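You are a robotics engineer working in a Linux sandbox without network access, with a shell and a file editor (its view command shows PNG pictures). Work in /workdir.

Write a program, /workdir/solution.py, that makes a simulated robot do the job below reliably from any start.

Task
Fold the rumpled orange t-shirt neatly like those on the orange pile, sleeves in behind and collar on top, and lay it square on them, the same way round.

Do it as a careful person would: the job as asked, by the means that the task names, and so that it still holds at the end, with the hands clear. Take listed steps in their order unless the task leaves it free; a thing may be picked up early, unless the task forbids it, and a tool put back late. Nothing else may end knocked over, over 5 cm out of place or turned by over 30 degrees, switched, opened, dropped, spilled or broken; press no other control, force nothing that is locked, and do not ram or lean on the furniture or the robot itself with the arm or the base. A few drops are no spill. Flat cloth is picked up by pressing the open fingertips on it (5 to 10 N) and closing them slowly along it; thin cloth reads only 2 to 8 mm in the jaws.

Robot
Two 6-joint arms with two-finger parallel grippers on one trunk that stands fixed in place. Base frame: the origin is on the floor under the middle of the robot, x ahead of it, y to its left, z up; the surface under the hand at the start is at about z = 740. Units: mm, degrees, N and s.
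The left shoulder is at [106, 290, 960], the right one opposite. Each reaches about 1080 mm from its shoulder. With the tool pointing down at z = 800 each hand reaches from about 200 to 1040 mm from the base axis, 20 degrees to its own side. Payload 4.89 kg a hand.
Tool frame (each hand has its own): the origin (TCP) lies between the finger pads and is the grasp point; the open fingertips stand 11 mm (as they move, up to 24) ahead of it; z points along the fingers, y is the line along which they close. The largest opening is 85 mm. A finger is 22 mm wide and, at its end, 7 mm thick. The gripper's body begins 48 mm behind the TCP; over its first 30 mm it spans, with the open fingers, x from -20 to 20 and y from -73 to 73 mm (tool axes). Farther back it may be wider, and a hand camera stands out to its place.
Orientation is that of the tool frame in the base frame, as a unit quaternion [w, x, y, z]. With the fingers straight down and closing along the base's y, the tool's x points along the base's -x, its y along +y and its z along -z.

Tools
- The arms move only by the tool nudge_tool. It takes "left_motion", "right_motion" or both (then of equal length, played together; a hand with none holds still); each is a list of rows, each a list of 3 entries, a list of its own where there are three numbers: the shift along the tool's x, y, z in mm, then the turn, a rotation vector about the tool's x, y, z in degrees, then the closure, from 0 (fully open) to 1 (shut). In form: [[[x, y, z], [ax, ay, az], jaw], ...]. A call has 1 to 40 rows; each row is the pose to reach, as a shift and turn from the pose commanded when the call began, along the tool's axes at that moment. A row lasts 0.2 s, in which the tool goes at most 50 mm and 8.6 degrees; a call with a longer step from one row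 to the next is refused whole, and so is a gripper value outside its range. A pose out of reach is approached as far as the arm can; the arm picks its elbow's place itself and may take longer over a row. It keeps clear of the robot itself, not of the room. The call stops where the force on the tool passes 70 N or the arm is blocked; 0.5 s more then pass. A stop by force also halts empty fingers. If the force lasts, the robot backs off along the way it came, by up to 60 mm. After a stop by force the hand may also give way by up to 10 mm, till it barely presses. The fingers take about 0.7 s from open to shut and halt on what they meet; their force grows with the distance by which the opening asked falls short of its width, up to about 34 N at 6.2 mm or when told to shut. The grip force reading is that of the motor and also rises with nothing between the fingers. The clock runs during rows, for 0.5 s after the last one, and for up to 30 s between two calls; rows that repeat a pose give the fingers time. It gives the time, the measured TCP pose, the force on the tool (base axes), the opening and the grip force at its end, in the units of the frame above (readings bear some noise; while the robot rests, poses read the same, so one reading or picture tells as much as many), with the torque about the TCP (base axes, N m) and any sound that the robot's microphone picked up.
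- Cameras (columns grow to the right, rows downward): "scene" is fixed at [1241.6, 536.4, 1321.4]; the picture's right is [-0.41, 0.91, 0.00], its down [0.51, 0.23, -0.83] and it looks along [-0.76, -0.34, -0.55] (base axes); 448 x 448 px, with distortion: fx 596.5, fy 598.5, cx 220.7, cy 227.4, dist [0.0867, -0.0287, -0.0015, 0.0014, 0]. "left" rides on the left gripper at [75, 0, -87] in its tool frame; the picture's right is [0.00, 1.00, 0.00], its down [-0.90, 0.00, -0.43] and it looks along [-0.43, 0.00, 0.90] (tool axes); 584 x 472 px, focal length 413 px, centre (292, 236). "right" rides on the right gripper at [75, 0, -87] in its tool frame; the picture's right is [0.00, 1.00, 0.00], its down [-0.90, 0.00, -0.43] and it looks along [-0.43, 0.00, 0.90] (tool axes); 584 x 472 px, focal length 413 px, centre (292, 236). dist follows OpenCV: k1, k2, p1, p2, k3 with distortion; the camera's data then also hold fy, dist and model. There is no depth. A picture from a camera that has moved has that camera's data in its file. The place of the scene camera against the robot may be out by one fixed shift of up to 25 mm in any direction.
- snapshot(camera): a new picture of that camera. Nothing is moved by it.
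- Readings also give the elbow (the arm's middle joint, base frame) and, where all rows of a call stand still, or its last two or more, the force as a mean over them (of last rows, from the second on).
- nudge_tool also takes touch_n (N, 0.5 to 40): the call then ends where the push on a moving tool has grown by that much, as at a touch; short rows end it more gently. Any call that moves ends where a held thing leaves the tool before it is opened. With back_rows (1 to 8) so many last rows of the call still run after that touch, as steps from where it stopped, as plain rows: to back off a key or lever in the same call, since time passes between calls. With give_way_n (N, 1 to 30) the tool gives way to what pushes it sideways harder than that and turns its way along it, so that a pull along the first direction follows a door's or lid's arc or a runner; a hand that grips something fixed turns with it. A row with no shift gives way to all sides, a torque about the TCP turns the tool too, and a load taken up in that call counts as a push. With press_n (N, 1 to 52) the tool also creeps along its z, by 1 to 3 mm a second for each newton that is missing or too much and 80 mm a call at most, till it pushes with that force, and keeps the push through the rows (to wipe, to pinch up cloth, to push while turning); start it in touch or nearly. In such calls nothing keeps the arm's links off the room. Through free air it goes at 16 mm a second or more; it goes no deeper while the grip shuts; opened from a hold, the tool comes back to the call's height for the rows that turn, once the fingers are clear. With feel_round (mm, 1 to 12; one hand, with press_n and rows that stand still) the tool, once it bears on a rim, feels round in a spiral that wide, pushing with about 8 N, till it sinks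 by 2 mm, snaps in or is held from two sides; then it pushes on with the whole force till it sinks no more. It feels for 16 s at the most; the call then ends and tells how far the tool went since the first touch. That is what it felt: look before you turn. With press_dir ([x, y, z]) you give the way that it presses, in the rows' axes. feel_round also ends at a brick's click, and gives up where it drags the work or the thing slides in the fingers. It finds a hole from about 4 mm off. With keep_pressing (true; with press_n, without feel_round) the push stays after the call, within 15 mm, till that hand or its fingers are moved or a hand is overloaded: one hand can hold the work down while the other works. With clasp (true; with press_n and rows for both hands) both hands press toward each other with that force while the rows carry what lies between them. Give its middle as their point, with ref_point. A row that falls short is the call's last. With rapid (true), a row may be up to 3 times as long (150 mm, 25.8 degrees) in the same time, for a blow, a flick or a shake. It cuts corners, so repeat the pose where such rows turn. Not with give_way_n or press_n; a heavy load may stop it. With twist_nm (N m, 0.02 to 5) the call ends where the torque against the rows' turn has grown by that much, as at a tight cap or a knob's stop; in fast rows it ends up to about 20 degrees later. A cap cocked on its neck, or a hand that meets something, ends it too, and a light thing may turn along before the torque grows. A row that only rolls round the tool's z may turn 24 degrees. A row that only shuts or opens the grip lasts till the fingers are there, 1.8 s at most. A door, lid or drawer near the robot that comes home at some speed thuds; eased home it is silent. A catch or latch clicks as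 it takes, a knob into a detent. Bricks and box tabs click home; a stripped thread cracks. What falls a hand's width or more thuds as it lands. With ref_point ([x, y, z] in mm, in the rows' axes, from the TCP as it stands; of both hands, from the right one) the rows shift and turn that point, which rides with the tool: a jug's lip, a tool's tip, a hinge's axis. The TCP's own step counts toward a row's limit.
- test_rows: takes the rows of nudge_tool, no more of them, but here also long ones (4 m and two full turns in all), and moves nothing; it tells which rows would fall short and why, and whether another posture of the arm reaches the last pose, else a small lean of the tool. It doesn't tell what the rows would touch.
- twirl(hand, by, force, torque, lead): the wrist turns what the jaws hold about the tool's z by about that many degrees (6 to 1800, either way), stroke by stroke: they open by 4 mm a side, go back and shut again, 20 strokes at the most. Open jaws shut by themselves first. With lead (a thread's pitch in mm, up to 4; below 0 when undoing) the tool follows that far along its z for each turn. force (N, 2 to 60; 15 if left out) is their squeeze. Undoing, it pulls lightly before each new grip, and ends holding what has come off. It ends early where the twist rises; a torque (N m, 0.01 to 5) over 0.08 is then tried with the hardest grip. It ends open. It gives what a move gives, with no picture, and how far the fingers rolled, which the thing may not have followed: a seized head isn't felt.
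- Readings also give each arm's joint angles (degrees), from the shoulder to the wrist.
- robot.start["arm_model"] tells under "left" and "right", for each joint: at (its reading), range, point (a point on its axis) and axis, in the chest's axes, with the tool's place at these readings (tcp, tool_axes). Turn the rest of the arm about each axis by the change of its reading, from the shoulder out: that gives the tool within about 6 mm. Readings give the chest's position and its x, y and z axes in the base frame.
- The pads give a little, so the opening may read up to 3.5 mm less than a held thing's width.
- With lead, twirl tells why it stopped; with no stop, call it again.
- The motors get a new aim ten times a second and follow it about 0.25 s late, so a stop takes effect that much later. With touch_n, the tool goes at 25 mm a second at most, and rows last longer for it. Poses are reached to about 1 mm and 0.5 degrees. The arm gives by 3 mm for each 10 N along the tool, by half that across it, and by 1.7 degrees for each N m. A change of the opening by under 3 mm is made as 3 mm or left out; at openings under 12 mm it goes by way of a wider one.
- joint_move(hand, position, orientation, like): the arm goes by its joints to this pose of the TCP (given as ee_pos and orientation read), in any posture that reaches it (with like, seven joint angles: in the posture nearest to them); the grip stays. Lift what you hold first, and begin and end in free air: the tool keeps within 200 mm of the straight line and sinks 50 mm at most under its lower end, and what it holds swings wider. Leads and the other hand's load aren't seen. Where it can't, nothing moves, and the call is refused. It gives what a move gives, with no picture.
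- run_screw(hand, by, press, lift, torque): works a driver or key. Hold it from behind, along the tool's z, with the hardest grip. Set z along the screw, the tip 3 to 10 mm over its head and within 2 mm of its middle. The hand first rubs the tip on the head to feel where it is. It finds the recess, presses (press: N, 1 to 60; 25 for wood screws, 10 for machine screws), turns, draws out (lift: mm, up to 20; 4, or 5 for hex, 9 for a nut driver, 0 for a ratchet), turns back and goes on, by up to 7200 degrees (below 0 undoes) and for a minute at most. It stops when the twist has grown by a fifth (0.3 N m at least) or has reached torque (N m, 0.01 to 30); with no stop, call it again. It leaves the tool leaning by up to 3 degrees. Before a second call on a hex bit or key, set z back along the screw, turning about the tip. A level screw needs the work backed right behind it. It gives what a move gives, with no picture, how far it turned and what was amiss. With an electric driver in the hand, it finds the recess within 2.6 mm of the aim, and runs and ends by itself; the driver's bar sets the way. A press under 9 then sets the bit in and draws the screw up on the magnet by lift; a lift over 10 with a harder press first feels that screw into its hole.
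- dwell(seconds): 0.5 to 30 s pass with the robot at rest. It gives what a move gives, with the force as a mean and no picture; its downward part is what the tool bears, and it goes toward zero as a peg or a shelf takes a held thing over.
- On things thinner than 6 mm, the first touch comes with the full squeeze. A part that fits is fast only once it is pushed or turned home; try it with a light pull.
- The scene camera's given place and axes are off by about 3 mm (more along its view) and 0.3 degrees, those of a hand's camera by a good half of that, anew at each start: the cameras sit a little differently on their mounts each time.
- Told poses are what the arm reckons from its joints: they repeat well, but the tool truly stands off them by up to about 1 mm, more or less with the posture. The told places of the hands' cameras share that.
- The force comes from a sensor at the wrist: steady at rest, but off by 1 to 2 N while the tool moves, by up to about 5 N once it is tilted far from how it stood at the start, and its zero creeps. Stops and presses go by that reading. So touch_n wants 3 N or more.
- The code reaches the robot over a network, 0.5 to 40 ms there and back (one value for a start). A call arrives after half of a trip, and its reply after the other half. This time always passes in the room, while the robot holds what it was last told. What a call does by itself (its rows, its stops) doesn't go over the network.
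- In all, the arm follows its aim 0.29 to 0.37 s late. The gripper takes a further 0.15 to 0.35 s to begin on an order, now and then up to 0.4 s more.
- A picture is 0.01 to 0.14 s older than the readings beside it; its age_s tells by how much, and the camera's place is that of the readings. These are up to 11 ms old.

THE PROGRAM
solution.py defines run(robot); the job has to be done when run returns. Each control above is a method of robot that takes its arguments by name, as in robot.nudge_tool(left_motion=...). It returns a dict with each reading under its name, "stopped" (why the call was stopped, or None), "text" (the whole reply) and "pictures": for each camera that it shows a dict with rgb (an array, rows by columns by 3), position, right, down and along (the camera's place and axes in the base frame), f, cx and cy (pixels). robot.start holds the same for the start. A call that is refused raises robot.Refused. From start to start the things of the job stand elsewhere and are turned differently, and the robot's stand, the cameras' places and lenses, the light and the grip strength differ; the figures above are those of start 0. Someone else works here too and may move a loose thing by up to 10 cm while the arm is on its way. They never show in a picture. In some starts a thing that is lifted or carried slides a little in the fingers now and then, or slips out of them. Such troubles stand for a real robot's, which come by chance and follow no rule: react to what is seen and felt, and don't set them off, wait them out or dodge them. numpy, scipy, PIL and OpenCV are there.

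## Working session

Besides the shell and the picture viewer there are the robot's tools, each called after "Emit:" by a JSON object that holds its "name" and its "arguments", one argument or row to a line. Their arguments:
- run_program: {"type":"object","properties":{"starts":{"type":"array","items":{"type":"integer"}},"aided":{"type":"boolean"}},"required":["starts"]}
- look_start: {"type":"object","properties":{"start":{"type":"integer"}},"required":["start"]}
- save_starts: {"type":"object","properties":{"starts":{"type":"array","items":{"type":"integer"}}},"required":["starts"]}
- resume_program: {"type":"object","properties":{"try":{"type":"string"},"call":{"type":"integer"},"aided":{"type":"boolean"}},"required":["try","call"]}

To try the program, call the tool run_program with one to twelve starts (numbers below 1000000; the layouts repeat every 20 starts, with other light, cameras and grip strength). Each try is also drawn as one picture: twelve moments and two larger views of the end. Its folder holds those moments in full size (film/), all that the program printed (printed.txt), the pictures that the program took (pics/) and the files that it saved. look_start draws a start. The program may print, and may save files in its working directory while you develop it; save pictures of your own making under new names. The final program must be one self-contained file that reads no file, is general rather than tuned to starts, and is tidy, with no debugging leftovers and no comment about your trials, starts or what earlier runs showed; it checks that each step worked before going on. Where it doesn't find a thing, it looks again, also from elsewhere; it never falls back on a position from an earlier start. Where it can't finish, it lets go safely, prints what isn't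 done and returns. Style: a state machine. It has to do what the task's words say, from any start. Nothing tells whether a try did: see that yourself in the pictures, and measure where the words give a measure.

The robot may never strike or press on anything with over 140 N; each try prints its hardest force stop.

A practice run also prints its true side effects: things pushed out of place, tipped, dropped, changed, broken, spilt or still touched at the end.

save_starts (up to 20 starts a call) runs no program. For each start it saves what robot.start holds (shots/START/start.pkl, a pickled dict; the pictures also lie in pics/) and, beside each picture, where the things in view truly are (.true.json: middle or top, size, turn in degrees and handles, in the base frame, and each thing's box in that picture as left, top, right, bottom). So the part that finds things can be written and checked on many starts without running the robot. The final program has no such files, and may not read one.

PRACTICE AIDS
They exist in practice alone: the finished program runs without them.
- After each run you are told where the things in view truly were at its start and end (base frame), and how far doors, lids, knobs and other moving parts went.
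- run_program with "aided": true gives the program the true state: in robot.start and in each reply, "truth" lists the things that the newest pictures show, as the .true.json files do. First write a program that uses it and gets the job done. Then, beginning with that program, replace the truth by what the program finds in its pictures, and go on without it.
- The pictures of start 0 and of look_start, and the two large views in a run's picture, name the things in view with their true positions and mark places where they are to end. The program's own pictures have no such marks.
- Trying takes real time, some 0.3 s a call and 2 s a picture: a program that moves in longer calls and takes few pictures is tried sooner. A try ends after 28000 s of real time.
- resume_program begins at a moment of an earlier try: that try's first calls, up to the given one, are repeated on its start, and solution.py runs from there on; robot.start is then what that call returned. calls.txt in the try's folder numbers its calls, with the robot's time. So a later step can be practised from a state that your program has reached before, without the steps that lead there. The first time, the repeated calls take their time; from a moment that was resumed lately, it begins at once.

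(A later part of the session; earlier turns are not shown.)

```bash
cd /workdir; cat src/a_head.py src/b_arms.py
```

```text
"""Folds a rumpled t-shirt like those on the pile and lays it square on them.

The shirt is worked in five holds. After each the robot looks, and what it sees picks the next state:

  heap     one hand lifts a corner; the other takes the tail, and they spread the shirt along that diagonal
  spread   it is lifted by one side seam and laid out flat, face up
  flat     it is lifted across its middle and laid down with the hem behind the shoulders
  halved   it is lifted along one side and let down on the pile so that both sleeves go in behind
  stacked  the result is checked, and the pile is slid home if it had to be moved into reach

Units are mm, degrees, N and s, in the robot's base frame.
"""
import cv2
import numpy as np
from scipy import ndimage
from scipy.spatial.transform import Rotation

HANDS = ("left", "right")
SIDE = {"left": 1.0, "right": -1.0}
UP = np.array([0.0, 0.0, 1.0])
TABLE_Z = 740.0
PILE_Z = 779.0


class Trouble(Exception):
    """A step did not work; the hands are cleared and the robot looks again."""


class Impossible(Exception):
    """The job cannot be finished."""


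# ---------------------------------------------------------------------------------------------- geometry

def unit(v):
    v = np.asarray(v, float)
    return v / np.linalg.norm(v, axis=-1, keepdims=True)


def dot(a, b):
    return (a * b).sum(-1)


def bearing(v):
    return float(np.degrees(np.arctan2(v[1], v[0])))


def toward(degrees):
    return np.stack([np.cos(np.radians(degrees)), np.sin(np.radians(degrees))], -1)


def wrap(degrees, period=360):
    return (degrees + period / 2) % period - period / 2


class Frame:
    """A place and a pair of axes on the table. Calling it turns its own coordinates into the base frame's."""

    def __init__(self, origin, axes):
        self.origin = np.asarray(origin, float)
        self.axes = np.asarray(axes, float)

    @classmethod
    def at(cls, origin, heading, mirror=1):
        return cls(origin, [toward(heading), mirror * toward(heading + 90)])

    def __call__(self, points):
        return np.asarray(points, float) @ self.axes + self.origin

    def local(self, points):
        return (np.asarray(points, float) - self.origin) @ np.linalg.inv(self.axes)

    def shifted(self, by):
        return Frame(self.origin + by, self.axes)

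    @property
    def heading(self):
        return bearing(self.axes[0])

    @property
    def mirror(self):
        return np.sign(np.linalg.det(self.axes))


# ---------------------------------------------------------------------------------------------- the arms' shape
# A hand's state is (x, y, z, yaw, tilt, lean, opening): the place of the fingertips, the turn about the vertical,
# the least tilt of the fingers away from the arm's foot, their lean to the side, and the gap between them.
# The right arm is reckoned as a mirrored left one.

STATE = {"x": 0, "y": 1, "z": 2, "yaw": 3, "tilt": 4, "lean": 5, "opening": 6}
FINGERS_DOWN = Rotation.from_euler("y", 180, degrees=True)
FOOT = np.array([60.0, 420.0, 960.0])
UPPER_ARM, FOREARM, WRIST_SIDE, WRIST_DROP = 425.0, 392.0, 134.0, 100.0
TIP = 24.0
HAND = 242.0 + TIP
STRETCHED = 805.0
WIDE_OPEN = 85.0
LINK_RADII = np.array([88.0, 95, 38, 40, 40, 42, 25, 25])
LEANS = {"left": np.array([(tilt, lean) for tilt in range(0, 71, 10) for lean in (0, -10, -20, -30)]),
         "right": np.array([(0, lean) for lean in (0, 10, 20, 30)])}
LEAN_PAIRS = np.indices([len(LEANS[hand]) for hand in HANDS]).reshape(2, -1)
LEAN_OPTIONS = np.hstack([LEANS[hand][picks] for hand, picks in zip(HANDS, LEAN_PAIRS)]).astype(float)


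def fingers_short(opening):
    """How much less far open fingertips stand out than shut ones."""
    return 57 - np.sqrt(57 ** 2 - max(opening / 2 - 6, 0) ** 2)


def posture(hand, tips):
    """For fingertip places: the bearing of the arm, the tilt needed to get there, and the reach to spare."""
    x, y, height = np.moveaxis(np.asarray(tips, float) * [1, SIDE[hand], 1] - FOOT, -1, 0)
    across = np.maximum(np.hypot(x, y), 150)
    heading = SIDE[hand] * (np.arctan2(y, x) + np.arcsin(WRIST_SIDE / across))
    out = np.sqrt(across ** 2 - WRIST_SIDE ** 2)
    span, wrist = np.hypot(out, height), np.hypot(WRIST_DROP, HAND)
    bend = np.arccos(np.clip((span ** 2 + wrist ** 2 - STRETCHED ** 2) / (2 * span * wrist), -1, 1))
    tilt = np.maximum(0, np.arctan2(height, out) - bend + np.arctan2(HAND, WRIST_DROP))
    return np.degrees(heading), np.degrees(tilt), STRETCHED + wrist - span


def wrist_of(tips, pointing):
    """The two corners of the left wrist, the normal of the arm's plane, and how far the arm is stretched."""
    lower = tips - HAND * pointing
    x, y, _ = np.moveaxis(lower - FOOT, -1, 0)
    angle = np.arctan2(y, x) + np.arcsin(np.minimum(1, WRIST_SIDE / np.hypot(x, y)))
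    normal = np.stack([-np.sin(angle), np.cos(angle), 0 * angle], -1)
    upper = lower - WRIST_DROP * unit(np.cross(pointing, normal))
    return lower, upper, normal, np.linalg.norm(upper + WRIST_SIDE * normal - FOOT, axis=-1)


def tool_poses(hand, states):
    """Tool positions and rotations for hand states, tilted outward as far as the reach demands."""
    mirror = np.array([1, SIDE[hand], 1])
    heading, least, _ = posture(hand, states[:, :3])
    forward = np.column_stack([toward(heading), 0 * heading])
    hinge = np.cross(forward, UP)
    leaning = states[:, 5:6] * forward
    tilts = np.maximum(least, states[:, 4])[:, None] + np.arange(0, 40, 4.0)
    turns = tilts[..., None] * hinge[:, None] + leaning[:, None]
    pointing = Rotation.from_rotvec(turns.reshape(-1, 3), degrees=True).apply(-UP).reshape(turns.shape)
    spans = np.minimum.accumulate(wrist_of((states[:, :3] * mirror)[:, None], pointing * mirror)[3], axis=1)
    tilt = np.array([np.interp(-max(STRETCHED + 0.5, s[-1] + 0.01), -s, t) for s, t in zip(spans, tilts)])
    rotations = (Rotation.from_rotvec(tilt[:, None] * hinge + leaning, degrees=True)
                 * Rotation.from_rotvec(states[:, 3:4] * UP, degrees=True) * FINGERS_DOWN)
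    return states[:, :3] - TIP * rotations.apply(UP), rotations


def links(hand, states):
    """The axes of the arm's links, hand and camera for hand states, and how far the arm is stretched."""
    mirror = np.array([1, SIDE[hand], 1])
    tool, rotations = tool_poses(hand, states)
    tool, x, z = tool * mirror, rotations.apply([1, 0, 0]) * mirror, rotations.apply(UP) * mirror
    lower, upper, normal, span = wrist_of(tool + TIP * z, z)
    forward = np.cross(normal, UP)
    rise = np.arctan2(upper[:, 2] - FOOT[2], dot(upper - FOOT, forward))
    rise += np.arccos(np.clip((span ** 2 + UPPER_ARM ** 2 - FOREARM ** 2) / (2 * UPPER_ARM * span), -1, 1))
    elbow = FOOT + UPPER_ARM * (np.cos(rise)[:, None] * forward + np.sin(rise)[:, None] * UP)
    camera = tool + 75 * x - 87 * z
    axes = [(FOOT - 138 * normal, elbow - 138 * normal), (elbow - 147 * normal, elbow - 27 * normal),
            (elbow - 7 * normal, upper + 127 * normal), (upper + 137 * normal, upper),
            (upper + (upper - lower) / 5, lower), (lower - 20 * z, lower + 170 * z),
            (tool - 50 * z, tool + 10 * z), (camera, camera - 25 * z)]
    return np.array(axes).transpose(2, 0, 1, 3) * mirror, span


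def clearance(left, right):
    """The least gap between the two arms' links."""
    points = left[:, :, :1] + np.linspace(0, 1, 7)[:, None] * (left[:, :, 1:] - left[:, :, :1])
    start = right[:, None, None, :, 0]
    along = right[:, None, None, :, 1] - start
    offset = points[:, :, :, None] - start
    share = np.clip(dot(offset, along) / dot(along, along), 0, 1)
    distance = np.linalg.norm(offset - share[..., None] * along, axis=-1).min(2)
    return (distance - LINK_RADII[:, None] - LINK_RADII).min((1, 2))


def try_leans(states):
    """For one state of each hand and every pair of leans: the gap between the arms and any overstretch."""
    axes, spans = [], []
    for hand, picks in zip(HANDS, LEAN_PAIRS):
        leaning = np.tile(states[hand], (len(LEANS[hand]), 1))
        leaning[:, 4:6] = LEANS[hand]
        link_axes, span = links(hand, leaning)
        axes.append(link_axes[picks])
        spans.append(span[picks])
    return clearance(*axes), np.maximum(0, np.maximum(*spans) - STRETCHED - 2)


def keep_apart(paths):
    """Fills in how the wrists lean along a path of both hands, so that the arms clear each other."""
    steps = np.maximum(*[np.linalg.norm(np.diff(path[:, :3], axis=0), axis=1) for path in paths.values()])
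    travel = np.r_[0, np.cumsum(steps + 1e-3)]
    stops = np.unique(np.r_[np.searchsorted(travel, np.arange(0, travel[-1], 40)), len(travel) - 1])
    for path in paths.values():
        path[:, 4:6] = path[0, 4:6] * np.maximum(0, 1 - travel / min(travel[-1], 200))[:, None]
    if clearance(*[links(hand, paths[hand][stops])[0] for hand in HANDS]).min() > 16:
        return
    first = np.r_[paths["left"][0, 4:6], paths["right"][0, 4:6]]
    change = 3 * ((LEAN_OPTIONS[:, None] - LEAN_OPTIONS) ** 2).sum(-1)
    cost = 3 * ((LEAN_OPTIONS - first) ** 2).sum(1)
    came_from = []
    for stop in stops[1:]:
        gap, overstretch = try_leans({hand: paths[hand][stop] for hand in HANDS})
        upright = 0.3 if paths["left"][stop, 2] > TABLE_Z + 120 else 5
        came_from.append((cost[:, None] + change).argmin(0))
        cost = (cost[:, None] + change).min(0) + upright * (LEAN_OPTIONS ** 2).sum(1)
        cost += 100 * np.maximum(0, 20 - gap) ** 2 + 1e4 * overstretch
    picks = [cost.argmin()]
    for choices in came_from[:0:-1]:
        picks.insert(0, choices[picks[0]])
    leans = np.vstack([first, LEAN_OPTIONS[picks]])
    for column in range(4):
        paths[HANDS[column // 2]][:, 4 + column % 2] = np.interp(travel, travel[stops], leans[:, column])


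def to(xy=None, z=None, **more):
    """A waypoint: the parts of a hand's state that are to change."""
    if xy is not None:
        more.update(x=xy[0], y=xy[1])
    if z is not None:
        more.update(z=z)
    return more


# ---------------------------------------------------------------------------------------------- moving

class Arms:
    """Moves the hands along waypoints, and pinches, holds and lets go of cloth."""

    ROW_TIME = 0.2
    PINCH_FORCE = 7
    EMPTY = 0.8
    DRAW_UP = 70

    def __init__(self, robot):
        self.robot = robot
        self.readings = dict(robot.start)
        self.holding = set()
        self.state = {hand: np.r_[np.zeros(6), min(self.width(hand), WIDE_OPEN)] for hand in HANDS}
        self.aim = {}
        for hand in HANDS:
            self.take_bearings(hand)

    def width(self, hand):
        return self.readings[hand + "_width"]

    def force(self, hand):
        return np.array(self.readings[hand + "_ft_force"], float)

    def xy(self, hand):
        return self.state[hand][:2].copy()

    def take_bearings(self, hand):
        """Sets the hand's state to its measured pose."""
        position = np.array(self.readings[hand + "_ee_pos"], float)
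        rotation = Rotation.from_quat(np.roll(self.readings[hand + "_orientation"], -1))
        state = np.r_[position + TIP * rotation.apply(UP), 0, self.state[hand][4:]]
        turn = (FINGERS_DOWN * tool_poses(hand, state[None])[1][0].inv() * rotation * FINGERS_DOWN).apply([1, 0, 0])
        heading = posture(hand, state[:3])[0]
        state[3] = heading + wrap(bearing(turn) - heading)
        self.state[hand], self.aim[hand] = state, (position, rotation)

    def play(self, rows, **options):
        """Sends rows of hand states. Raises Trouble if they are stopped, fall short or lose the cloth."""
        for first in range(0, len(next(iter(rows.values()))), 40):
            call, ends = dict(options), {}
            for hand, states in rows.items():
                states = states[first:first + 40]
                positions, rotations = tool_poses(hand, states)
                position, rotation = self.aim[hand]
                shifts = rotation.inv().apply(positions - position)
                turns = (rotation.inv() * rotations).as_rotvec(degrees=True)
                jaws = np.clip(1 - states[:, 6] / WIDE_OPEN, 0, 1)
                call[hand + "_motion"] = [list(row) for row in zip(shifts.tolist(), turns.tolist(), jaws.tolist())]
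                ends[hand] = states[-1].copy(), (positions[-1], rotations[-1])
                if self.strides(np.vstack([position, positions]), Rotation.concatenate([rotation, rotations])).max() > 49:
                    call["rapid"] = True
            try:
                reply = self.robot.nudge_tool(**call)
            except self.robot.Refused as refusal:
                raise Trouble(f"a move was refused: {refusal}")
            self.readings.update(reply)
            miss = 0
            for hand in rows:
                self.state[hand], self.aim[hand] = ends[hand]
                off = np.linalg.norm(reply[hand + "_ee_pos"] - self.aim[hand][0])
                if reply["stopped"] or "press_n" in options or off > 12 or any("out of reach" in key for key in reply):
                    self.take_bearings(hand)
                miss = max(miss, off)
            if any(self.width(hand) < self.EMPTY for hand in self.holding):
                raise Trouble("the shirt slipped from a hand")
            if reply["stopped"] or miss > 45:
                raise Trouble(reply["stopped"] or "a move fell short")

    @staticmethod
    def strides(positions, rotations):
        """Length of each step between poses, a turn counting as the shift that takes as long."""
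        turns = np.degrees((rotations[:-1].inv() * rotations[1:]).magnitude())
        return np.maximum(np.linalg.norm(np.diff(positions, axis=0), axis=1), 5.9 * turns)

    def go(self, ways, speed=650, push=1800, settle=0, **options):
        """Takes each hand through its waypoints, all in step, speeding up and slowing down evenly."""
        paths = {}
        for hand, waypoints in ways.items():
            knots = [self.state[hand]]
            for waypoint in waypoints:
                knots.append(knots[-1].copy())
                knots[-1][[STATE[name] for name in waypoint]] = list(waypoint.values())
                heading = posture(hand, knots[-1][:3])[0]
                knots[-1][3] = np.clip(knots[-1][3], heading - 160, heading + 160)
            at = np.linspace(0, len(waypoints), 121)
            paths[hand] = np.column_stack([np.interp(at, range(len(knots)), part) for part in np.transpose(knots)])
        if len(paths) == 2:
            keep_apart(paths)
        travel = np.r_[0, np.cumsum(np.max([self.strides(*tool_poses(*item)) for item in paths.items()], 0) + 1e-4)]
        length = travel[-1]
        speed = min(speed, np.sqrt(length * push))
        ramp = speed / push
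        duration = length / speed + ramp
        t = np.linspace(0, duration, int(np.ceil(duration / self.ROW_TIME)) + 1)[1:]
        done = np.select([t < ramp, t > duration - ramp], [push * t ** 2 / 2, length - push * (duration - t) ** 2 / 2],
                         speed * (t - ramp / 2))
        done = np.r_[done, [length] * settle]
        self.play({hand: np.column_stack([np.interp(done, travel, part) for part in path.T])
                   for hand, path in paths.items()}, **options)

    def travel(self, goals, **options):
        """Takes empty hands to their goals, rising clear of the table first."""
        self.go({hand: [to(z=max(self.state[hand][2], TABLE_Z + 170)), goal] for hand, goal in goals.items()}, **options)

    def aside(self, hand, work):
        """A goal that keeps a hand out of the way of the other one's work."""
        y = max(450, SIDE[hand] * work[1] + 450)
        return to((420, SIDE[hand] * y), TABLE_Z + 360, yaw=0, opening=WIDE_OPEN)

    def photograph(self, spots):
        """Pictures from above the spots (by hand), or from as near to there as the hands can point down."""
        goals = {}
        for hand, (x, y) in spots.items():
            x, z = max(x, 380), TABLE_Z + 520
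            while posture(hand, [x, y, z])[1] > 0:
                if z > TABLE_Z + 390:
                    z -= 20
                else:
                    x, y = x - 10, y + 25 * np.sign(SIDE[hand] * FOOT[1] - y)
            goals[hand] = to((x, y), z, yaw=0, opening=WIDE_OPEN)
        if len(goals) == 1 and not self.holding:
            idle, = set(HANDS) - set(goals)
            goals[idle] = self.aside(idle, (x, y))
        self.travel(goals, settle=1)
        return [self.robot.snapshot(camera=hand)["pictures"][hand] for hand in spots]

    @staticmethod
    def pinch_yaw(hand, spot, ridge, turn, opening):
        """The yaw that raises a ridge nearest to the one wanted with level fingertips, and leaves room to turn."""
        heading, tilt, _ = posture(hand, [*spot, TABLE_Z])
        room = np.degrees(np.arcsin(min(1, 2 / (opening * np.sin(np.radians(tilt)) + 1e-6))))
        off = np.clip(wrap(ridge - heading, 180), -room, room)
        return heading - turn / 2 + wrap(off + turn / 2, 180)

    def pinch(self, spots, ridge, opening, turn=0, z=TABLE_Z):
        """Pinches up a ridge of cloth at each hand's (spot, inward direction), trying again farther in on a miss."""
        for attempt in range(3):
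            gap = opening + 6 * attempt
            todo = {hand: spot + 8 * attempt * inward for hand, (spot, inward) in spots.items() if hand not in self.holding}
            goals = {hand: to(spot, z + 60, yaw=self.pinch_yaw(hand, spot, ridge, turn, gap), opening=gap)
                     for hand, spot in todo.items()}
            if attempt:
                self.go({hand: [to(z=z + 40), goal] for hand, goal in goals.items()})
            else:
                work = next(iter(todo.values()))
                self.travel({**{hand: self.aside(hand, work) for hand in HANDS if hand not in self.holding}, **goals})
            self.go({hand: [to(z=z + 3 - fingers_short(gap))] for hand in todo}, speed=200, push=1200)
            gaps = gap * np.r_[1, np.linspace(1, 0, 9), 0, 0, 0]
            rows = {hand: np.tile(self.state[hand], (len(gaps), 1)) for hand in todo}
            for states in rows.values():
                states[:, 6] = gaps
                states[1::2, :2] += 1.5 * toward(states[0, 3])  # a slight rub keeps the fingers from sticking
            self.play(rows, press_n=self.PINCH_FORCE)
            if any(self.width(hand) > 5 for hand in todo):  # cloth may be trapped under the tips, not between them
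                self.go({hand: [to(z=z + 20)] for hand in todo}, settle=2)
            self.holding |= {hand for hand in todo if self.width(hand) >= self.EMPTY}
            if self.holding >= set(spots):
                return
        raise Trouble("the fingers caught no cloth")

    def release(self, away=(0, 0), hands=HANDS):
        """Opens the hands that hold cloth and draws them up out of it."""
        rows = {hand: np.tile(self.state[hand], (5, 1)) for hand in self.holding & set(hands)}
        self.holding -= set(rows)
        for states in rows.values():
            states[:, 6] = 40
            states[1:, 2] += self.DRAW_UP * np.array([0.1, 0.35, 0.7, 1])
            states[1:, :2] += np.outer([0.35, 0.7, 0.9, 1], away)
        if rows:
            self.play(rows)


class Bar:
    """Both hands carrying one line of the shirt. Its poses are (middle, bearing from right to left hand, z)."""

    def __init__(self, arms, stretch=0):
        self.arms = arms
        line = arms.xy("left") - arms.xy("right")
        self.length = np.linalg.norm(line) + stretch
        self.yaw = {hand: arms.state[hand][3] for hand in HANDS}
        self.start = (arms.xy("left") + arms.xy("right")) / 2, bearing(line), min(arms.state[h][2] for h in HANDS)

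    def move(self, poses, speed, push=1200, settle=0):
        ways = {hand: [] for hand in HANDS}
        for middle, angle, z in poses:
            turn = wrap(angle - self.start[1])
            for hand in HANDS:
                ways[hand].append(to(middle + SIDE[hand] * self.length / 2 * toward(angle), z, yaw=self.yaw[hand] + turn))
        self.arms.go(ways, speed, push, settle)

    def lift(self, pose, upright=0.25, **pace):
        """Rises to a pose, straight up for the first share of the way."""
        (middle, angle, z), (end_middle, end_angle, end_z) = self.start, pose
        shares = np.linspace(0, 1, 7)[1:]
        self.move([(middle + across * (end_middle - middle), angle + across * wrap(end_angle - angle), z + up * (end_z - z))
                   for across, up in zip(np.maximum(0, (shares - upright) / (1 - upright)), np.minimum(1, 1.3 * shares))],
                  **pace)

    def pull_taut(self, pose, longest):
        """Draws the hands apart in short steps till the cloth between them pulls."""
        def tension():
            return (self.arms.force("right") - self.arms.force("left"))[:2] @ toward(pose[1]) / 2

        slack = tension()
        while self.length < longest and tension() - slack < 1.2:
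            self.length += 24
            self.move([pose], speed=450)
        self.length -= 10
```

```bash
cd /workdir; cat src/c_vision.py
```

```text
# ---------------------------------------------------------------------------------------------- vision

def outline(*lines, step=10):
    """Points along polylines that have the cloth on their right, with the outward normal at each."""
    points, normals = [], []
    for line in lines:
        for a, b in zip(np.array(line[:-1], float), np.array(line[1:], float)):
            n = max(1, round(np.linalg.norm(b - a) / step))
            points += [a + (b - a) * (i + 0.5) / n for i in range(n)]
            normals += [toward(bearing(b - a) + 90)] * n
    return np.array(points), np.array(normals)


def both_sides(line):
    return line, [(u, -v) for u, v in reversed(line)]


# The shirt's own coordinates: u runs from the hem to the collar, v to the left of the middle line, face up.
HALF_WIDTH = 237
FOLD_U = 330
PRINT_U = 505
SHOULDER = [(622, 190), (660, 96), (680, 74), (664, 36), (660, 0)]
SPREAD = outline([(10, HALF_WIDTH), (400, HALF_WIDTH), (392, 295), (525, 345), (612, 200), (650, 110)])
FLAT = outline(*both_sides([(0, 0), (0, HALF_WIDTH), (380, HALF_WIDTH)]), *both_sides(SHOULDER))
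HALVED = outline(*both_sides([(FOLD_U - 10, 0), (FOLD_U - 10, 200)]), *both_sides(SHOULDER), step=7)
# A folded shirt, about its middle.
PILE_HALF = np.array([186.0, 143.0])
PILE_SIDE = [(-183, 0), (-181, 122), (-170, 135), (133, 141), (145, 126), (152, 88), (169, 72), (156, 35), (155, 0)]
PILE = outline(*both_sides(PILE_SIDE))
CORNERS = np.array([(-1, -1), (-1, 1), (1, 1), (1, -1)])

FINGER = np.array([(0, 0.8), (0.17, 0.59), (0.27, 0.59), (0.29, 0.76), (0.21, 1), (0, 1)])


def project(picture, xy, z):
    d = np.concatenate([xy, np.full(xy.shape[:-1] + (1,), z)], -1).astype("f4") - np.float32(picture["position"])
    depth = np.maximum(d @ np.float32(picture["along"]), 1)
    return [np.float32(picture[centre] + picture["f"] * (d @ np.float32(picture[axis])) / depth)
            for centre, axis in (("cx", "right"), ("cy", "down"))]


def unhidden(picture, pile=None):
    """Mask of the pixels that show neither the fingers nor the pile."""
    rows, columns = picture["rgb"].shape[:2]
    mask = np.zeros((rows, columns), "u1")
    mask[2:-2, 2:-2] = 1
    for shape in (FINGER, [1, 0] + FINGER * [-1, 1]):
        cv2.fillPoly(mask, [np.int32(shape * [columns, rows])], 0)
    if pile is not None:
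        corners = pile(CORNERS * (PILE_HALF + [12, 14]) + [4, -3])
        box = np.vstack([np.column_stack(project(picture, corners, z)) for z in (TABLE_Z, PILE_Z)])
        cv2.fillConvexPoly(mask, cv2.convexHull(np.int32(box.clip(-20000, 20000))), 0)
    return mask


class Chart:
    """The table from straight above at height z, pieced together from the most upright view of each spot."""

    CELL = 2.0
    ORIGIN = np.array([240.0, -1400.0])
    GRID = ORIGIN + CELL * np.stack(np.indices((520, 1300)), -1)
    ORANGE = 0.42

    def __init__(self, pictures, z=TABLE_Z + 6, pile=None):
        shape = self.GRID.shape[:2]
        slant = np.full(shape, np.inf)
        bare = np.zeros(shape, bool)
        self.wood = np.zeros(shape, bool)
        self.redness = np.zeros(shape, "f4")
        for picture in pictures:
            u, v = project(picture, self.GRID, z)
            eye = np.asarray(picture["position"])
            lean = np.linalg.norm(self.GRID - eye[:2], axis=-1) / (eye[2] - z)
            shown = (cv2.remap(unhidden(picture, pile), u, v, cv2.INTER_NEAREST) > 0) & (lean < 1.3)
            smooth = cv2.GaussianBlur(picture["rgb"].astype("f4"), (0, 0), 0.8)
            red, green, blue = np.moveaxis(np.log(cv2.remap(smooth, u, v, cv2.INTER_LINEAR) + 4), -1, 0)
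            plain = shown & (red - green < self.ORANGE)
            woodiness = red - blue + 0.15 * green
            wood_level = np.percentile(woodiness[plain], 75) if plain.any() else 0
            bare |= plain & (green > np.log(55))
            better = shown & (lean < slant)
            slant[better] = lean[better]
            self.redness[better] = (red - green)[better]
            self.wood[better] = woodiness[better] > wood_level - 0.19
        self.seen = np.isfinite(slant)
        self.cloth = self.patches(self.redness > self.ORANGE)
        self.footprint = self.patches(self.cloth & ~bare)
        self.field = cv2.GaussianBlur(np.float32(np.where(self.cloth, 1, -1) * self.seen), (0, 0), 1)

    @classmethod
    def patches(cls, mask, least_area=2500):
        labels, _ = ndimage.label(ndimage.binary_fill_holes(ndimage.binary_opening(mask)))
        return (labels > 0) & (np.bincount(labels.ravel())[labels] * cls.CELL ** 2 > least_area)

    def sample(self, layer, points):
        cells = (np.asarray(points) - self.ORIGIN) / self.CELL
        return ndimage.map_coordinates(np.float32(layer), np.moveaxis(cells, -1, 0), order=1)

    def shirt(self, layer):
        """The largest patch of a layer, as points; empty if there is none."""
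        labels, count = ndimage.label(layer)
        return self.GRID[labels == (np.bincount(labels.ravel())[1:].argmax() + 1 if count else -1)]

    def table_edges(self, inside):
        """Near, left and right edges of the wooden top round a point on it, or as far as it was seen."""
        def run(strip, seen, start, step):
            wood = (strip & seen).sum(1) > 0.6 * np.maximum(seen.sum(1), 20)
            while 0 <= start + step < len(wood) and wood[start + step]:
                start += step
            return start

        top = self.wood | self.cloth
        row, column = np.int32((inside - self.ORIGIN) / self.CELL)
        band = slice(max(0, column - 150), column + 150)
        near = run(top[:, band], self.seen[:, band], row, -1)
        band = slice(near + 20, near + 220)
        left, right = (run(top[band].T, self.seen[band].T, column, step) for step in (1, -1))
        return self.ORIGIN[[0, 1, 1]] + self.CELL * np.array([near, left, right])

    def to_edge(self, points, directions, reach):
        """How far along each direction the cloth's edge lies; NaN where none is seen within reach."""
        steps = np.arange(-reach, reach + 1.0)
        field = self.sample(self.field, points[:, None] + steps[:, None] * directions[:, None])
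        edge = (field[:, 4:-5] > 0) & (field[:, 5:-4] <= 0) & (field[:, 9:] < -0.5)
        offsets = steps[4:-5] + 0.5
        return np.where(edge.any(1), offsets[np.where(edge, np.abs(offsets), np.inf).argmin(1)], np.nan)

    def search(self, shape, mirrors=(1,), keep=4):
        """The few poses at which an outline runs best between cloth and table."""
        cell = 8.0
        field = cv2.resize(self.field, None, fx=self.CELL / cell, fy=self.CELL / cell, interpolation=cv2.INTER_AREA)
        origin = self.ORIGIN + (cell - self.CELL) / 2
        points, normals = shape
        middle = (points.min(0) + points.max(0)) / 2
        size = int(np.linalg.norm(points - middle, axis=1).max() / cell) + 6
        found = []
        for mirror in mirrors:
            for heading in range(-180, 180, 5):
                turn = Frame.at((0, 0), heading, mirror)
                kernel = np.zeros((2 * size + 1, 2 * size + 1), "f4")
                for out in (-26, -12, 12, 26):
                    cells = np.rint(turn(points - middle + out * normals) / cell).astype(int) + size
                    np.add.at(kernel, tuple(cells.T), -np.sign(out))
                score = cv2.filter2D(field, -1, kernel, borderType=cv2.BORDER_CONSTANT)
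                best = np.array(np.unravel_index(score.argmax(), score.shape))
                found.append((score.max(), turn.shifted(origin + cell * best - turn(middle))))
        chosen = []
        for _, frame in sorted(found, key=lambda f: -f[0]):
            if all(frame.mirror != c.mirror or abs(wrap(frame.heading - c.heading)) > 25 for c in chosen):
                chosen.append(frame)
        return chosen[:keep]

    def refine(self, shape, frame, stiffness):
        """Bends a pose onto the cloth's edges. Returns it with the share of the outline that then fits."""
        points, normals = shape
        middle = points.mean(0)
        for reach in (50, 40, 30, 22, 16, 16, 16):
            out = unit(normals @ frame.axes)
            offset = self.to_edge(frame(points), out, reach + 5)
            weight = np.nan_to_num(1 / np.sqrt(1 + (4 * offset / reach) ** 2))
            (u, v), (nu, nv) = (points - middle).T, normals.T
            rows = np.column_stack([nu, nv, u * nv - v * nu, u * nu, v * nv, u * nv + v * nu]) * weight[:, None]
            metric = frame.axes @ frame.axes.T
            strain = np.array([metric[0, 0] - 1, metric[1, 1] - 1, metric[0, 1]]) / 2
            damping = np.diag([0.1, 0.1, 10, stiffness, stiffness, stiffness])
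            wanted = np.r_[np.nan_to_num(offset) * weight, 0, 0, 0, -stiffness * strain]
            du, dv, turn, su, sv, shear = np.linalg.lstsq(np.vstack([rows, damping]), wanted, rcond=None)[0]
            axes = np.array([[1 + su, shear + turn], [shear - turn, 1 + sv]]) @ frame.axes
            frame = Frame(frame(middle + [du, dv]) - middle @ axes, axes)
        offset = self.to_edge(frame(points), unit(normals @ frame.axes), 20)
        return frame, float(np.nan_to_num(1 / (1 + (offset / 9) ** 4)).mean())

    def fit(self, shape, stiffness, mirrors=(1,)):
        fits = [self.refine(shape, frame, stiffness) for frame in self.search(shape, mirrors)]
        return max(fits, key=lambda fit: fit[1])

    def lettering(self, frame, expected, within):
        """The middle of the chest print near an expected spot, in the frame's coordinates; None if it isn't seen."""
        half = np.array([30, 100])
        spots = expected + np.stack(np.mgrid[[slice(-r, r + 1, 2.0) for r in half + within]], -1)
        inside = self.sample(ndimage.binary_erosion(self.cloth, iterations=4), frame(spots)) > 0.9
        if not inside.any():
            return None
        redness = self.sample(self.redness, frame(spots))
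        ink = inside & (redness < np.median(redness[inside]) - 0.14)
        density = cv2.blur(np.float32(ink), (81, 21), borderType=cv2.BORDER_CONSTANT)
        if density.max() < 0.12:
            return None
        peak = spots[np.unravel_index(density.argmax(), density.shape)]
        letters = spots[ink & (np.abs(spots - peak) < half).all(-1)]
        return np.array([letters[:, 0].mean(), np.percentile(letters[:, 1], [2, 98]).mean()])

    def tips(self):
        """Spots just inside what sticks out of the shirt's footprint, with their inward directions.

        Narrow tips on the robot's side come first: they are the likeliest to be a free corner within reach.
        """
        body = self.shirt(self.footprint)
        if not len(body):
            return []
        found = []
        for tip in cv2.convexHull(np.float32(body))[:, 0]:
            inward = unit(body.mean(0) - tip)
            depth, distance = (body - tip) @ inward, np.linalg.norm(body - tip, axis=1)
            end = (distance < 32) & (depth < depth[distance < 32].min() + 20)
            if self.sample(self.seen, tip + 16 * toward(np.arange(0, 360, 30))).min() > 0.5:
                found.append(((distance < 50).sum() - 120 * inward[0], body[end].mean(0), inward))
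        chosen = []
        for _, spot, inward in sorted(found, key=lambda f: f[0]):
            if all(np.linalg.norm(spot - other) > 60 for other, _ in chosen):
                chosen.append((spot, inward))
        return chosen

    def tail(self, direction):
        """The spot just inside the shirt's farthest end in a direction; None if that end isn't in view."""
        body = self.shirt(self.cloth)
        if not len(body):
            return None
        tip = body[(body @ direction).argmax()]
        if self.sample(self.seen, [tip + 12 * direction])[0] < 0.5:
            return None
        return body[np.linalg.norm(body - tip, axis=1) < 32].mean(0)
```

```bash
cd /workdir; cat src/d_job.py
```

```text
# ---------------------------------------------------------------------------------------------- finding room

class Laying:
    """One way of letting the shirt down, in a frame of its own.

    The hands pass the (offset from `ends` along `across`, height) pairs of `path`, and draw off by `away`.
    The shirt then covers `shape`, of which `corners` must be on the table, and is next pinched at `then`.
    """

    def __init__(self, headings, ends, across, path, corners, shape, then, away=0):
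        self.headings, self.across, self.path, self.away = headings, np.array(across), path, away
        self.ends = {hand: np.array(end, float) for hand, end in ends.items()}
        self.corners = np.array(corners, float)
        rim = outline([*shape, shape[0]], step=70)[0]
        self.shape = np.vstack([rim, (rim[::3] + rim.mean(0)) / 2])
        self.reach = {hand: [(*then[hand], 0)] if hand in then else [] for hand in {*ends, *then}}
        for hand, end in self.ends.items():
            self.reach[hand] += [(*(end + offset * self.across), height) for offset, height in path]

    def waypoints(self, frame, hand):
        return [to(frame(self.ends[hand] + offset * self.across), TABLE_Z + height) for offset, height in self.path]

    def bar_poses(self, frame):
        left, right = self.ends["left"], self.ends["right"]
        return [(frame((left + right) / 2 + offset * self.across), bearing(frame(left) - frame(right)), TABLE_Z + height)
                for offset, height in self.path]


# Where the hands pinch the shirt, in its own coordinates.
SEAM_HOLD = {"left": (15, 222), "right": (568, 229)}
WAIST_HOLD = {"left": (FOLD_U, 202), "right": (FOLD_U, -217)}
SIDE_HOLD = {"left": (FOLD_U + 5, 146), "right": (619, 146)}

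STRIP = [(-60, -140), (-60, 140), (480, 140), (480, -140)]
UPPER_PART = [(400, 260), (525, 345), (690, 90), (690, -90), (525, -345), (400, -260)]
DROPPING = {hand: Laying([90 * SIDE[hand]], {hand: (0, 0)}, (1, 0), [(60, 720), (420, 40)], STRIP, STRIP, {"left": (0, 0)})
            for hand in HANDS}
TRAILING = Laying([90], {"left": (0, 0)}, (1, 0), [(107, 780), (137, 676), (357, 456), (667, 136)],
                  STRIP, STRIP, {"right": (0, 130)})
SPREADING = Laying(range(-15, 16, 5), {"left": (0, 360), "right": (0, -360)}, (1, 0),
                   [(460, 506), (460, 426), (280, 196), (100, 46), (0, 12)],
                   corners=[(0, 360), (470, 90), (400, -230), (120, -370)],
                   shape=[(0, 360), (470, 90), (400, -230), (250, -370), (0, -370)], then={"left": (-15, 340), "right": (420, -35)})
FLATTENING = {side: Laying(range(-90, -64, 5), {"left": (15, 0), "right": (568, 0)}, (0, side),
                           [(-253, 640), (-273, 540), (127, 100), (227, 12)],
                           corners=[(0, -237), (0, 237), (620, 237), (620, -200)],
                           shape=[(0, -237), (0, 237), *UPPER_PART], then=WAIST_HOLD) for side in (1, -1)}
HALVING = Laying((-65, -70, -75, -80), WAIST_HOLD, (1, 0), [(400, 430), (410, 360), (130, 80), (60, 30), (0, 12)],
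                 corners=[(FOLD_U, -237), (FOLD_U, 237), (690, 237), (690, -237)],
                 shape=[(FOLD_U, -237), (FOLD_U, 237), *UPPER_PART], then=SIDE_HOLD, away=-20)
STACKING = Laying([0], {"left": (-168, 0), "right": (121, 0)}, (0, 1),
                  [(offset, PILE_Z - TABLE_Z + height) for offset, height in
                   [(70, 540), (65, 490), (-143, 294), (-85, 262), (58, 122), (128, 14)]],
                  corners=CORNERS * (PILE_HALF - 20), shape=CORNERS * PILE_HALF, then={}, away=20)


class Bench:
    """The table top and the pile on it. Weighs places by what hangs over, lies too near the pile or is hard to reach."""

    DEPTH = 850
    NEAREST_X = 335
    OUT_OF_REACH = 2500
    SLIDING = 600

    def __init__(self, edges, pile):
        self.near, self.left, self.right = edges
        self.pile = pile

    @classmethod
    def strain(cls, hand, xy, height=0):
        z = np.broadcast_to(TABLE_Z + height, xy.shape[:-1])
        _, tilt, spare = posture(hand, np.concatenate([xy, z[..., None]], -1))
        return (3 * np.maximum(0, 40 - spare) ** 2 + 10 * np.maximum(0, cls.NEAREST_X - xy[..., 0]) ** 2
                + (height < 30) * (12 * tilt + 0.3 * tilt ** 2))

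    def cost(self, laying, origins, heading, pile=None):
        def placed(points):
            return origins[:, None] + Frame.at((0, 0), heading)(points)

        x, y = np.moveaxis(placed(laying.corners), -1, 0)
        room = np.min([x - self.near, self.near + self.DEPTH - x, self.left - y, y - self.right], 0).min(1)
        cost = np.maximum(0, 20 - room) ** 2 + 0.3 * np.maximum(0, 80 - room)
        if pile is not None:
            gap = (np.abs(pile.local(placed(laying.shape))) - PILE_HALF).max(-1).min(1)
            cost += np.maximum(0, 50 - gap) ** 2 + 0.5 * np.maximum(0, 110 - gap)
        for hand, points in laying.reach.items():
            points = np.array(points)
            cost += self.strain(hand, placed(points[:, :2]), points[:, 2]).sum(1)
            cost += 0.05 * np.linalg.norm(placed(points[:1, :2])[:, 0] - FOOT[:2] * [1, SIDE[hand]], axis=1)
        return cost

    @staticmethod
    def crowding(laying, frame):
        """What it costs to keep the arms apart along a laying."""
        if len(laying.ends) < 2:
            return 0
        cost = 0
        for offset, height in [*laying.path, np.add(laying.path[-1], (laying.away, Arms.DRAW_UP))]:
            gaps, overstretch = try_leans({hand: np.r_[frame(end + offset * laying.across), TABLE_Z + height, np.zeros(4)]
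                                           for hand, end in laying.ends.items()})
            leaning = (0.01 if height > 160 else 0.5) * (LEAN_OPTIONS ** 2).sum(1)
            cost += (3 * np.maximum(0, 26 - gaps) ** 2 + 100 * overstretch + leaning).min()
        return cost

    def cheapest(self, laying, frames, costs):
        """The best of some frames for a laying, crowding included, and its cost."""
        best, tried = (None, np.inf), []
        for index in np.argsort(costs):
            if costs[index] > best[1] or len(tried) > 25:
                break
            frame = frames(index)
            if all(frame.heading != other.heading or np.linalg.norm(frame.origin - other.origin) > 30 for other in tried):
                tried.append(frame)
                best = min(best, (frame, costs[index] + self.crowding(laying, frame)), key=lambda option: option[1])
        return best

    def place(self, laying, pile=None):
        """The best frame for a laying beside the pile, and its cost."""
        origins = np.mgrid[250:900:12, self.right:self.left + 400:12].reshape(2, -1).T
        costs = np.concatenate([self.cost(laying, origins, heading, pile or self.pile) for heading in laying.headings])
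        return self.cheapest(laying, lambda i: Frame.at(origins[i % len(origins)], laying.headings[i // len(origins)]), costs)

    def pile_within_reach(self):
        """Where the pile is to stand for both hands to reach over it; the pile itself if it need not be slid."""
        slides = [(length, turn) for length in range(60, 500, 20) for turn in range(-20, 21, 10)]
        piles = [self.pile] + [self.pile.shifted(length * toward(self.pile.heading + 90 + turn)) for length, turn in slides]
        costs = self.cost(STACKING, np.array([pile.origin for pile in piles]), self.pile.heading)
        costs[1:] += [self.SLIDING + length + 3 * abs(turn) for length, turn in slides]
        return self.cheapest(STACKING, piles.__getitem__, costs)[0]

    def pile_out_of_the_way(self):
        """Where the pile is to stand to leave room for spreading the shirt; the pile itself if it need not be slid."""
        def cost(pile):
            slide = np.linalg.norm(pile.origin - self.pile.origin)
            return (self.cost(STACKING, pile.origin[None], pile.heading)[0] + self.place(SPREADING, pile)[1]
                    + slide + self.SLIDING * (slide > 0))

        return min([self.pile] + [self.pile.shifted(-length * self.pile.axes[1]) for length in (150, 230, 310, 390)], key=cost)


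# ---------------------------------------------------------------------------------------------- the job

class Job:
    """The state machine. Each state does one step and returns the next state, or None when the job is done."""

    MOST_STEPS = 50
    PILE_SEEN = 0.72

    def __init__(self, robot):
        self.arms = Arms(robot)
        self.middle = (self.arms.xy("left")[1] + self.arms.xy("right")[1]) / 2
        self.bench = None
        self.home = None      # where the pile stood before it was slid
        self.focus = None     # where the shirt was last laid
        self.corner = None    # where a corner of it is known to lie
        self.shirt = None     # its pose, as last seen
        self.side = 1         # 1 if that pose has its left side at positive v, -1 if its right side
        self.pictures = []

    def run(self):
        state = self.survey
        try:
            for _ in range(self.MOST_STEPS):
                try:
                    state = state()
                except Trouble as trouble:
                    print(f"{state.__name__}: {trouble}")
                    state = self.recover
                if state is None:
                    print("The shirt lies folded on the pile.")
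                    return
            raise Impossible("it did not come out neat in the tries allowed")
        except Impossible as reason:
            print(f"The shirt is not folded on the pile: {reason}.")
            self.give_up()

    # ------------------------------------------------------------------------------------------ looking

    def survey(self):
        """Photographs the whole table and finds the pile and the table's edges."""
        self.pictures = []
        for middle, shift in ((self.middle, 0), (self.middle - 200, 120), (self.middle + 200, 120)):
            for x, apart in ((400, 200), (660, 200), (660, 580), (400, 580)):
                self.pictures += self.arms.photograph({hand: (x + shift, middle + SIDE[hand] * apart) for hand in HANDS})
            pile, quality = Chart(self.pictures, PILE_Z - 4).fit(PILE, 1e5)
            if quality > self.PILE_SEEN:
                self.bench = Bench(Chart(self.pictures).table_edges(pile.origin), pile)
                return self.make_room
            if self.bench:  # the shirt hides the pile
                return self.judge
        raise Impossible("the pile was not found")

    def look(self):
        """Photographs the shirt where it was laid, and the pile."""
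        x, y = self.focus
        self.pictures = []
        for shift in (-190, 20):
            self.pictures += self.arms.photograph({hand: (x + shift, y + SIDE[hand] * 190) for hand in HANDS})
        return self.judge if self.find_pile(self.bench.pile) else self.survey

    def find_pile(self, expected, z=PILE_Z - 4, least=PILE_SEEN):
        """Measures the pile's pose near where it is expected. Tells whether it was there."""
        pictures = self.arms.photograph({"right": expected((-140, 0))})
        pile, quality = Chart(pictures, z).refine(PILE, Frame.at(expected.origin, expected.heading), 1e5)
        if quality > least:
            self.bench.pile = pile
        return quality > least

    def judge(self):
        """Tells from the newest pictures how the shirt lies, and so what is to be done with it."""
        chart = Chart(self.pictures, pile=self.bench.pile)
        for shape, mirrors, least in ((HALVED, (1,), 0.8), (FLAT, (1,), 0.75), (SPREAD, (1, -1), 0.7)):
            self.shirt, quality = chart.fit(shape, 400, mirrors)
            if quality < least:
                continue
            face_up = chart.lettering(self.shirt, np.array([PRINT_U, 0]), 70) is not None
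            self.side = int(self.shirt.mirror) * (1 if face_up else -1)
            if shape is HALVED:
                if face_up and self.can_pinch(SIDE_HOLD):
                    return self.stack
            elif shape is FLAT and face_up and self.can_pinch(WAIST_HOLD):
                return self.halve
            elif self.can_pinch(SEAM_HOLD):
                return self.flatten
            else:
                self.corner = self.shirt((0, HALF_WIDTH))
            break
        return self.unfold

    def can_pinch(self, hold):
        spots = {hand: self.shirt(hold[hand]) for hand in HANDS}
        gaps, overstretch = try_leans({hand: np.r_[spots[hand], TABLE_Z, 0, 0, 0, 0] for hand in HANDS})
        return (all(Bench.strain(hand, spots[hand]) < Bench.OUT_OF_REACH for hand in HANDS)
                and np.any((gaps > 10) & (overstretch == 0)) and abs(wrap(self.shirt.heading + 70)) < 75)

    def inspect(self):
        """Checks that the shirt lies square on the pile, print and collar up, with nothing sticking out."""
        pile = self.bench.pile
        self.pictures = []
        for spot in ((-170, 120), (-170, -120), (60, -120), (60, 120)):
            self.pictures += self.arms.photograph({"right": pile(spot)})
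        chart = Chart(self.pictures, PILE_Z + 10)
        cloth = pile.local(chart.shirt(chart.footprint))
        overhang = (np.abs(cloth) - PILE_HALF).max(initial=0)
        mark = Chart(self.pictures, PILE_Z + 28).lettering(pile, np.zeros(2), 60)
        if overhang < 25 and mark is not None and np.abs(mark).max() < 28:
            return self.put_pile_back
        print("inspect: the shirt does not lie square on the pile")
        return self.fetch

    # ------------------------------------------------------------------------------------------ folding

    def take(self, hold, ridge, opening, end):
        """Pinches the shirt at a hold with both hands, which are then to turn to the bar pose `end`."""
        spots = {hand: self.shirt(hold[hand]) for hand in HANDS}
        centre = self.shirt((np.mean([u for u, _ in hold.values()]), 0))
        turn = wrap(end[1] - bearing(spots["left"] - spots["right"]))
        self.arms.pinch({hand: (spot, unit(centre - spot)) for hand, spot in spots.items()},
                        self.shirt.heading + ridge, opening, turn)

    def unfold(self):
        """Hangs the shirt from a corner, trails it on the table, takes its tail and spreads it along that diagonal."""
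        arms = self.arms
        tips = [tip for tip in Chart(self.pictures, TABLE_Z + 3, self.bench.pile).tips()
                if Bench.strain("left", tip[0]) < Bench.OUT_OF_REACH]
        if not tips:
            return self.fetch
        if self.corner is not None:
            tips.sort(key=lambda tip: np.linalg.norm(tip[0] - self.corner))
        self.corner = None
        trail, spread = self.bench.place(TRAILING)[0], self.bench.place(SPREADING)[0]
        arms.pinch({"left": tips[0]}, bearing(tips[0][1]), 30)
        hang, *down = TRAILING.waypoints(trail, "left")
        arms.go({"left": [to(z=TABLE_Z + 136), to(trail((167, 0)), TABLE_Z + 486), hang]}, 450, 1200, settle=2)
        arms.go({"left": down}, 400, 1200)

        along = trail.axes[0]
        for view in ((60, 60), (160, 140), (-60, -40)):
            tail = Chart(arms.photograph({"right": trail(view)}), pile=self.bench.pile).tail(-along)
            if tail is not None:
                break
        else:
            raise Trouble("the shirt's tail was not seen")
        arms.pinch({"right": (tail, along)}, trail.heading + 90, 40)

        hang, *down = SPREADING.bar_poses(spread)
        bar = Bar(arms)
        bar.lift(hang, upright=0.35, speed=400)
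        bar.pull_taut(hang, 800)
        bar.move(down, speed=350)
        self.corner = arms.xy("right")
        arms.release()
        self.focus = spread((230, 0))
        return self.look

    def flatten(self):
        """Lifts the shirt by one side seam and lays it flat, face up."""
        laying = FLATTENING[self.side]
        flat = self.bench.place(laying)[0]
        hang, *down = laying.bar_poses(flat)
        self.take(SEAM_HOLD, 0, 32, hang)
        bar = Bar(self.arms, stretch=8)
        bar.lift(hang, speed=400, settle=1)
        bar.move(down, speed=350)
        self.corner = self.arms.xy("left")
        self.arms.release()
        self.focus = flat((FOLD_U, 0))
        return self.look

    def halve(self):
        """Lifts the shirt across its middle and lays it down with the hem behind the shoulders."""
        half = self.bench.place(HALVING, self.bench.pile_within_reach())[0]
        hang, *down = HALVING.bar_poses(half)
        self.take(WAIST_HOLD, 90, 32, hang)
        bar = Bar(self.arms, stretch=5)
        bar.lift(hang, speed=400, settle=2)
        bar.move(down, speed=300)
        self.arms.release(away=HALVING.away * half.axes[0])
        self.corner, self.focus = None, half((PRINT_U, 0))
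        return self.look

    def stack(self):
        """Lifts the halved shirt along its left third and lets it down on the pile to and fro, sleeves underneath."""
        goal = self.bench.pile_within_reach()
        if goal is not self.bench.pile:
            self.drag_pile(goal)
            return self.look
        hang, *down = STACKING.bar_poses(goal)
        self.take(SIDE_HOLD, 0, 36, hang)
        bar = Bar(self.arms, stretch=5)
        bar.lift(hang, upright=0.4, speed=350, push=700, settle=3)
        bar.move(down[:2], speed=220)
        bar.move(down[2:], speed=220)
        self.arms.release(away=STACKING.away * goal.axes[1])
        return self.inspect

    # ------------------------------------------------------------------------------------------ moving the pile

    def make_room(self):
        """Slides the pile aside if it stands where the shirt has to be spread."""
        goal = self.bench.pile_out_of_the_way()
        if goal is self.bench.pile or self.home is not None:
            return self.judge
        self.drag_pile(goal)
        return self.survey

    def drag_pile(self, goal):
        """Slides the bare pile by pressing the fingertips on its top."""
        arms, pile = self.arms, self.bench.pile
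        self.home = self.home or pile
        yaw = posture("right", [*pile.origin, PILE_Z])[0]
        arms.travel({"left": arms.aside("left", goal.origin), "right": to(pile.origin, PILE_Z + 60, yaw=yaw, opening=WIDE_OPEN)})
        arms.go({"right": [to(z=PILE_Z - fingers_short(WIDE_OPEN))]}, speed=200, push=1200)
        arms.go({"right": [to(goal.origin)]}, speed=90, push=120, press_n=10)
        self.bench.pile = goal

    def push_pile(self, goal):
        """Slides the pile by pushing on its side, in line with its middle, so that the shirt on it is not touched."""
        arms, pile = self.arms, self.bench.pile
        way = pile.local(goal.origin)
        shares = np.abs(way) / (PILE_HALF + 11)
        normal = -np.sign(way) * (shares == shares.max()) @ pile.axes
        contact = pile(-way / shares.max())
        yaw = bearing(normal) + 180 * (normal @ toward(posture("right", [*contact, TABLE_Z])[0]) < 0)
        arms.travel({"left": arms.aside("left", goal.origin),
                     "right": to(contact + 45 * normal, PILE_Z + 90, yaw=wrap(yaw), opening=70)})
        arms.go({"right": [to(z=TABLE_Z + 12 - fingers_short(70))]}, speed=200, push=1200)
        end = contact + goal.origin - pile.origin
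        arms.go({"right": [to(contact), to(end)]}, speed=80, push=200)
        arms.go({"right": [to(end + 35 * normal)]}, speed=150)
        self.bench.pile = Frame(goal.origin, pile.axes)

    def put_pile_back(self):
        """Pushes the pile back to where it stood, if it was slid."""
        for _ in range(3):
            if self.home is None or np.linalg.norm(self.bench.pile.origin - self.home.origin) < 22:
                return None
            self.push_pile(self.home)
            self.find_pile(self.bench.pile, PILE_Z + 15, 0.4)
        print("The pile may not be quite back in its place.")
        return None

    # ------------------------------------------------------------------------------------------ starting over

    def fetch(self):
        """Takes the shirt with the right hand from on or beyond the pile, to set it down where both hands reach it."""
        pile = self.bench.pile
        tips = [tip for tip in Chart(self.pictures, TABLE_Z + 3, pile).tips() if Bench.strain("right", tip[0]) < Bench.OUT_OF_REACH]
        spot, z = (tips[0], TABLE_Z) if tips else ((pile((60, 60)), -pile.axes[1]), PILE_Z + 10)
        self.arms.pinch({"right": spot}, bearing(spot[1]), 40, z=z)
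        return self.recover

    def recover(self):
        """Sets down what is still held, and looks the table over again."""
        self.set_down()
        return self.survey

    def set_down(self):
        arms = self.arms
        arms.holding = {hand for hand in arms.holding if arms.width(hand) >= arms.EMPTY}
        if len(arms.holding) == 2:
            arms.release(hands=["right"])
        for hand in set(arms.holding):
            idle, = set(HANDS) - {hand}
            place = self.bench.place(DROPPING[hand])[0]
            hang, down = DROPPING[hand].waypoints(place, hand)
            rise = to(z=max(arms.state[hand][2], TABLE_Z + 300))
            arms.go({hand: [rise, hang], idle: [rise, arms.aside(idle, place.origin)]}, 400, 1200, settle=2)
            arms.go({hand: [down]}, 350, 1200)
            arms.release()
            self.corner = place.origin

    def give_up(self):
        """Lets go of the shirt on the table, puts the pile back and lifts the hands clear."""
        arms = self.arms
        for step in (self.set_down, arms.release, self.put_pile_back,
                     lambda: arms.travel({hand: arms.aside(hand, (0, 0)) for hand in HANDS})):
            try:
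                step()
            except Trouble as trouble:
                print(f"while clearing up: {trouble}")


def run(robot):
    Job(robot).run()
```

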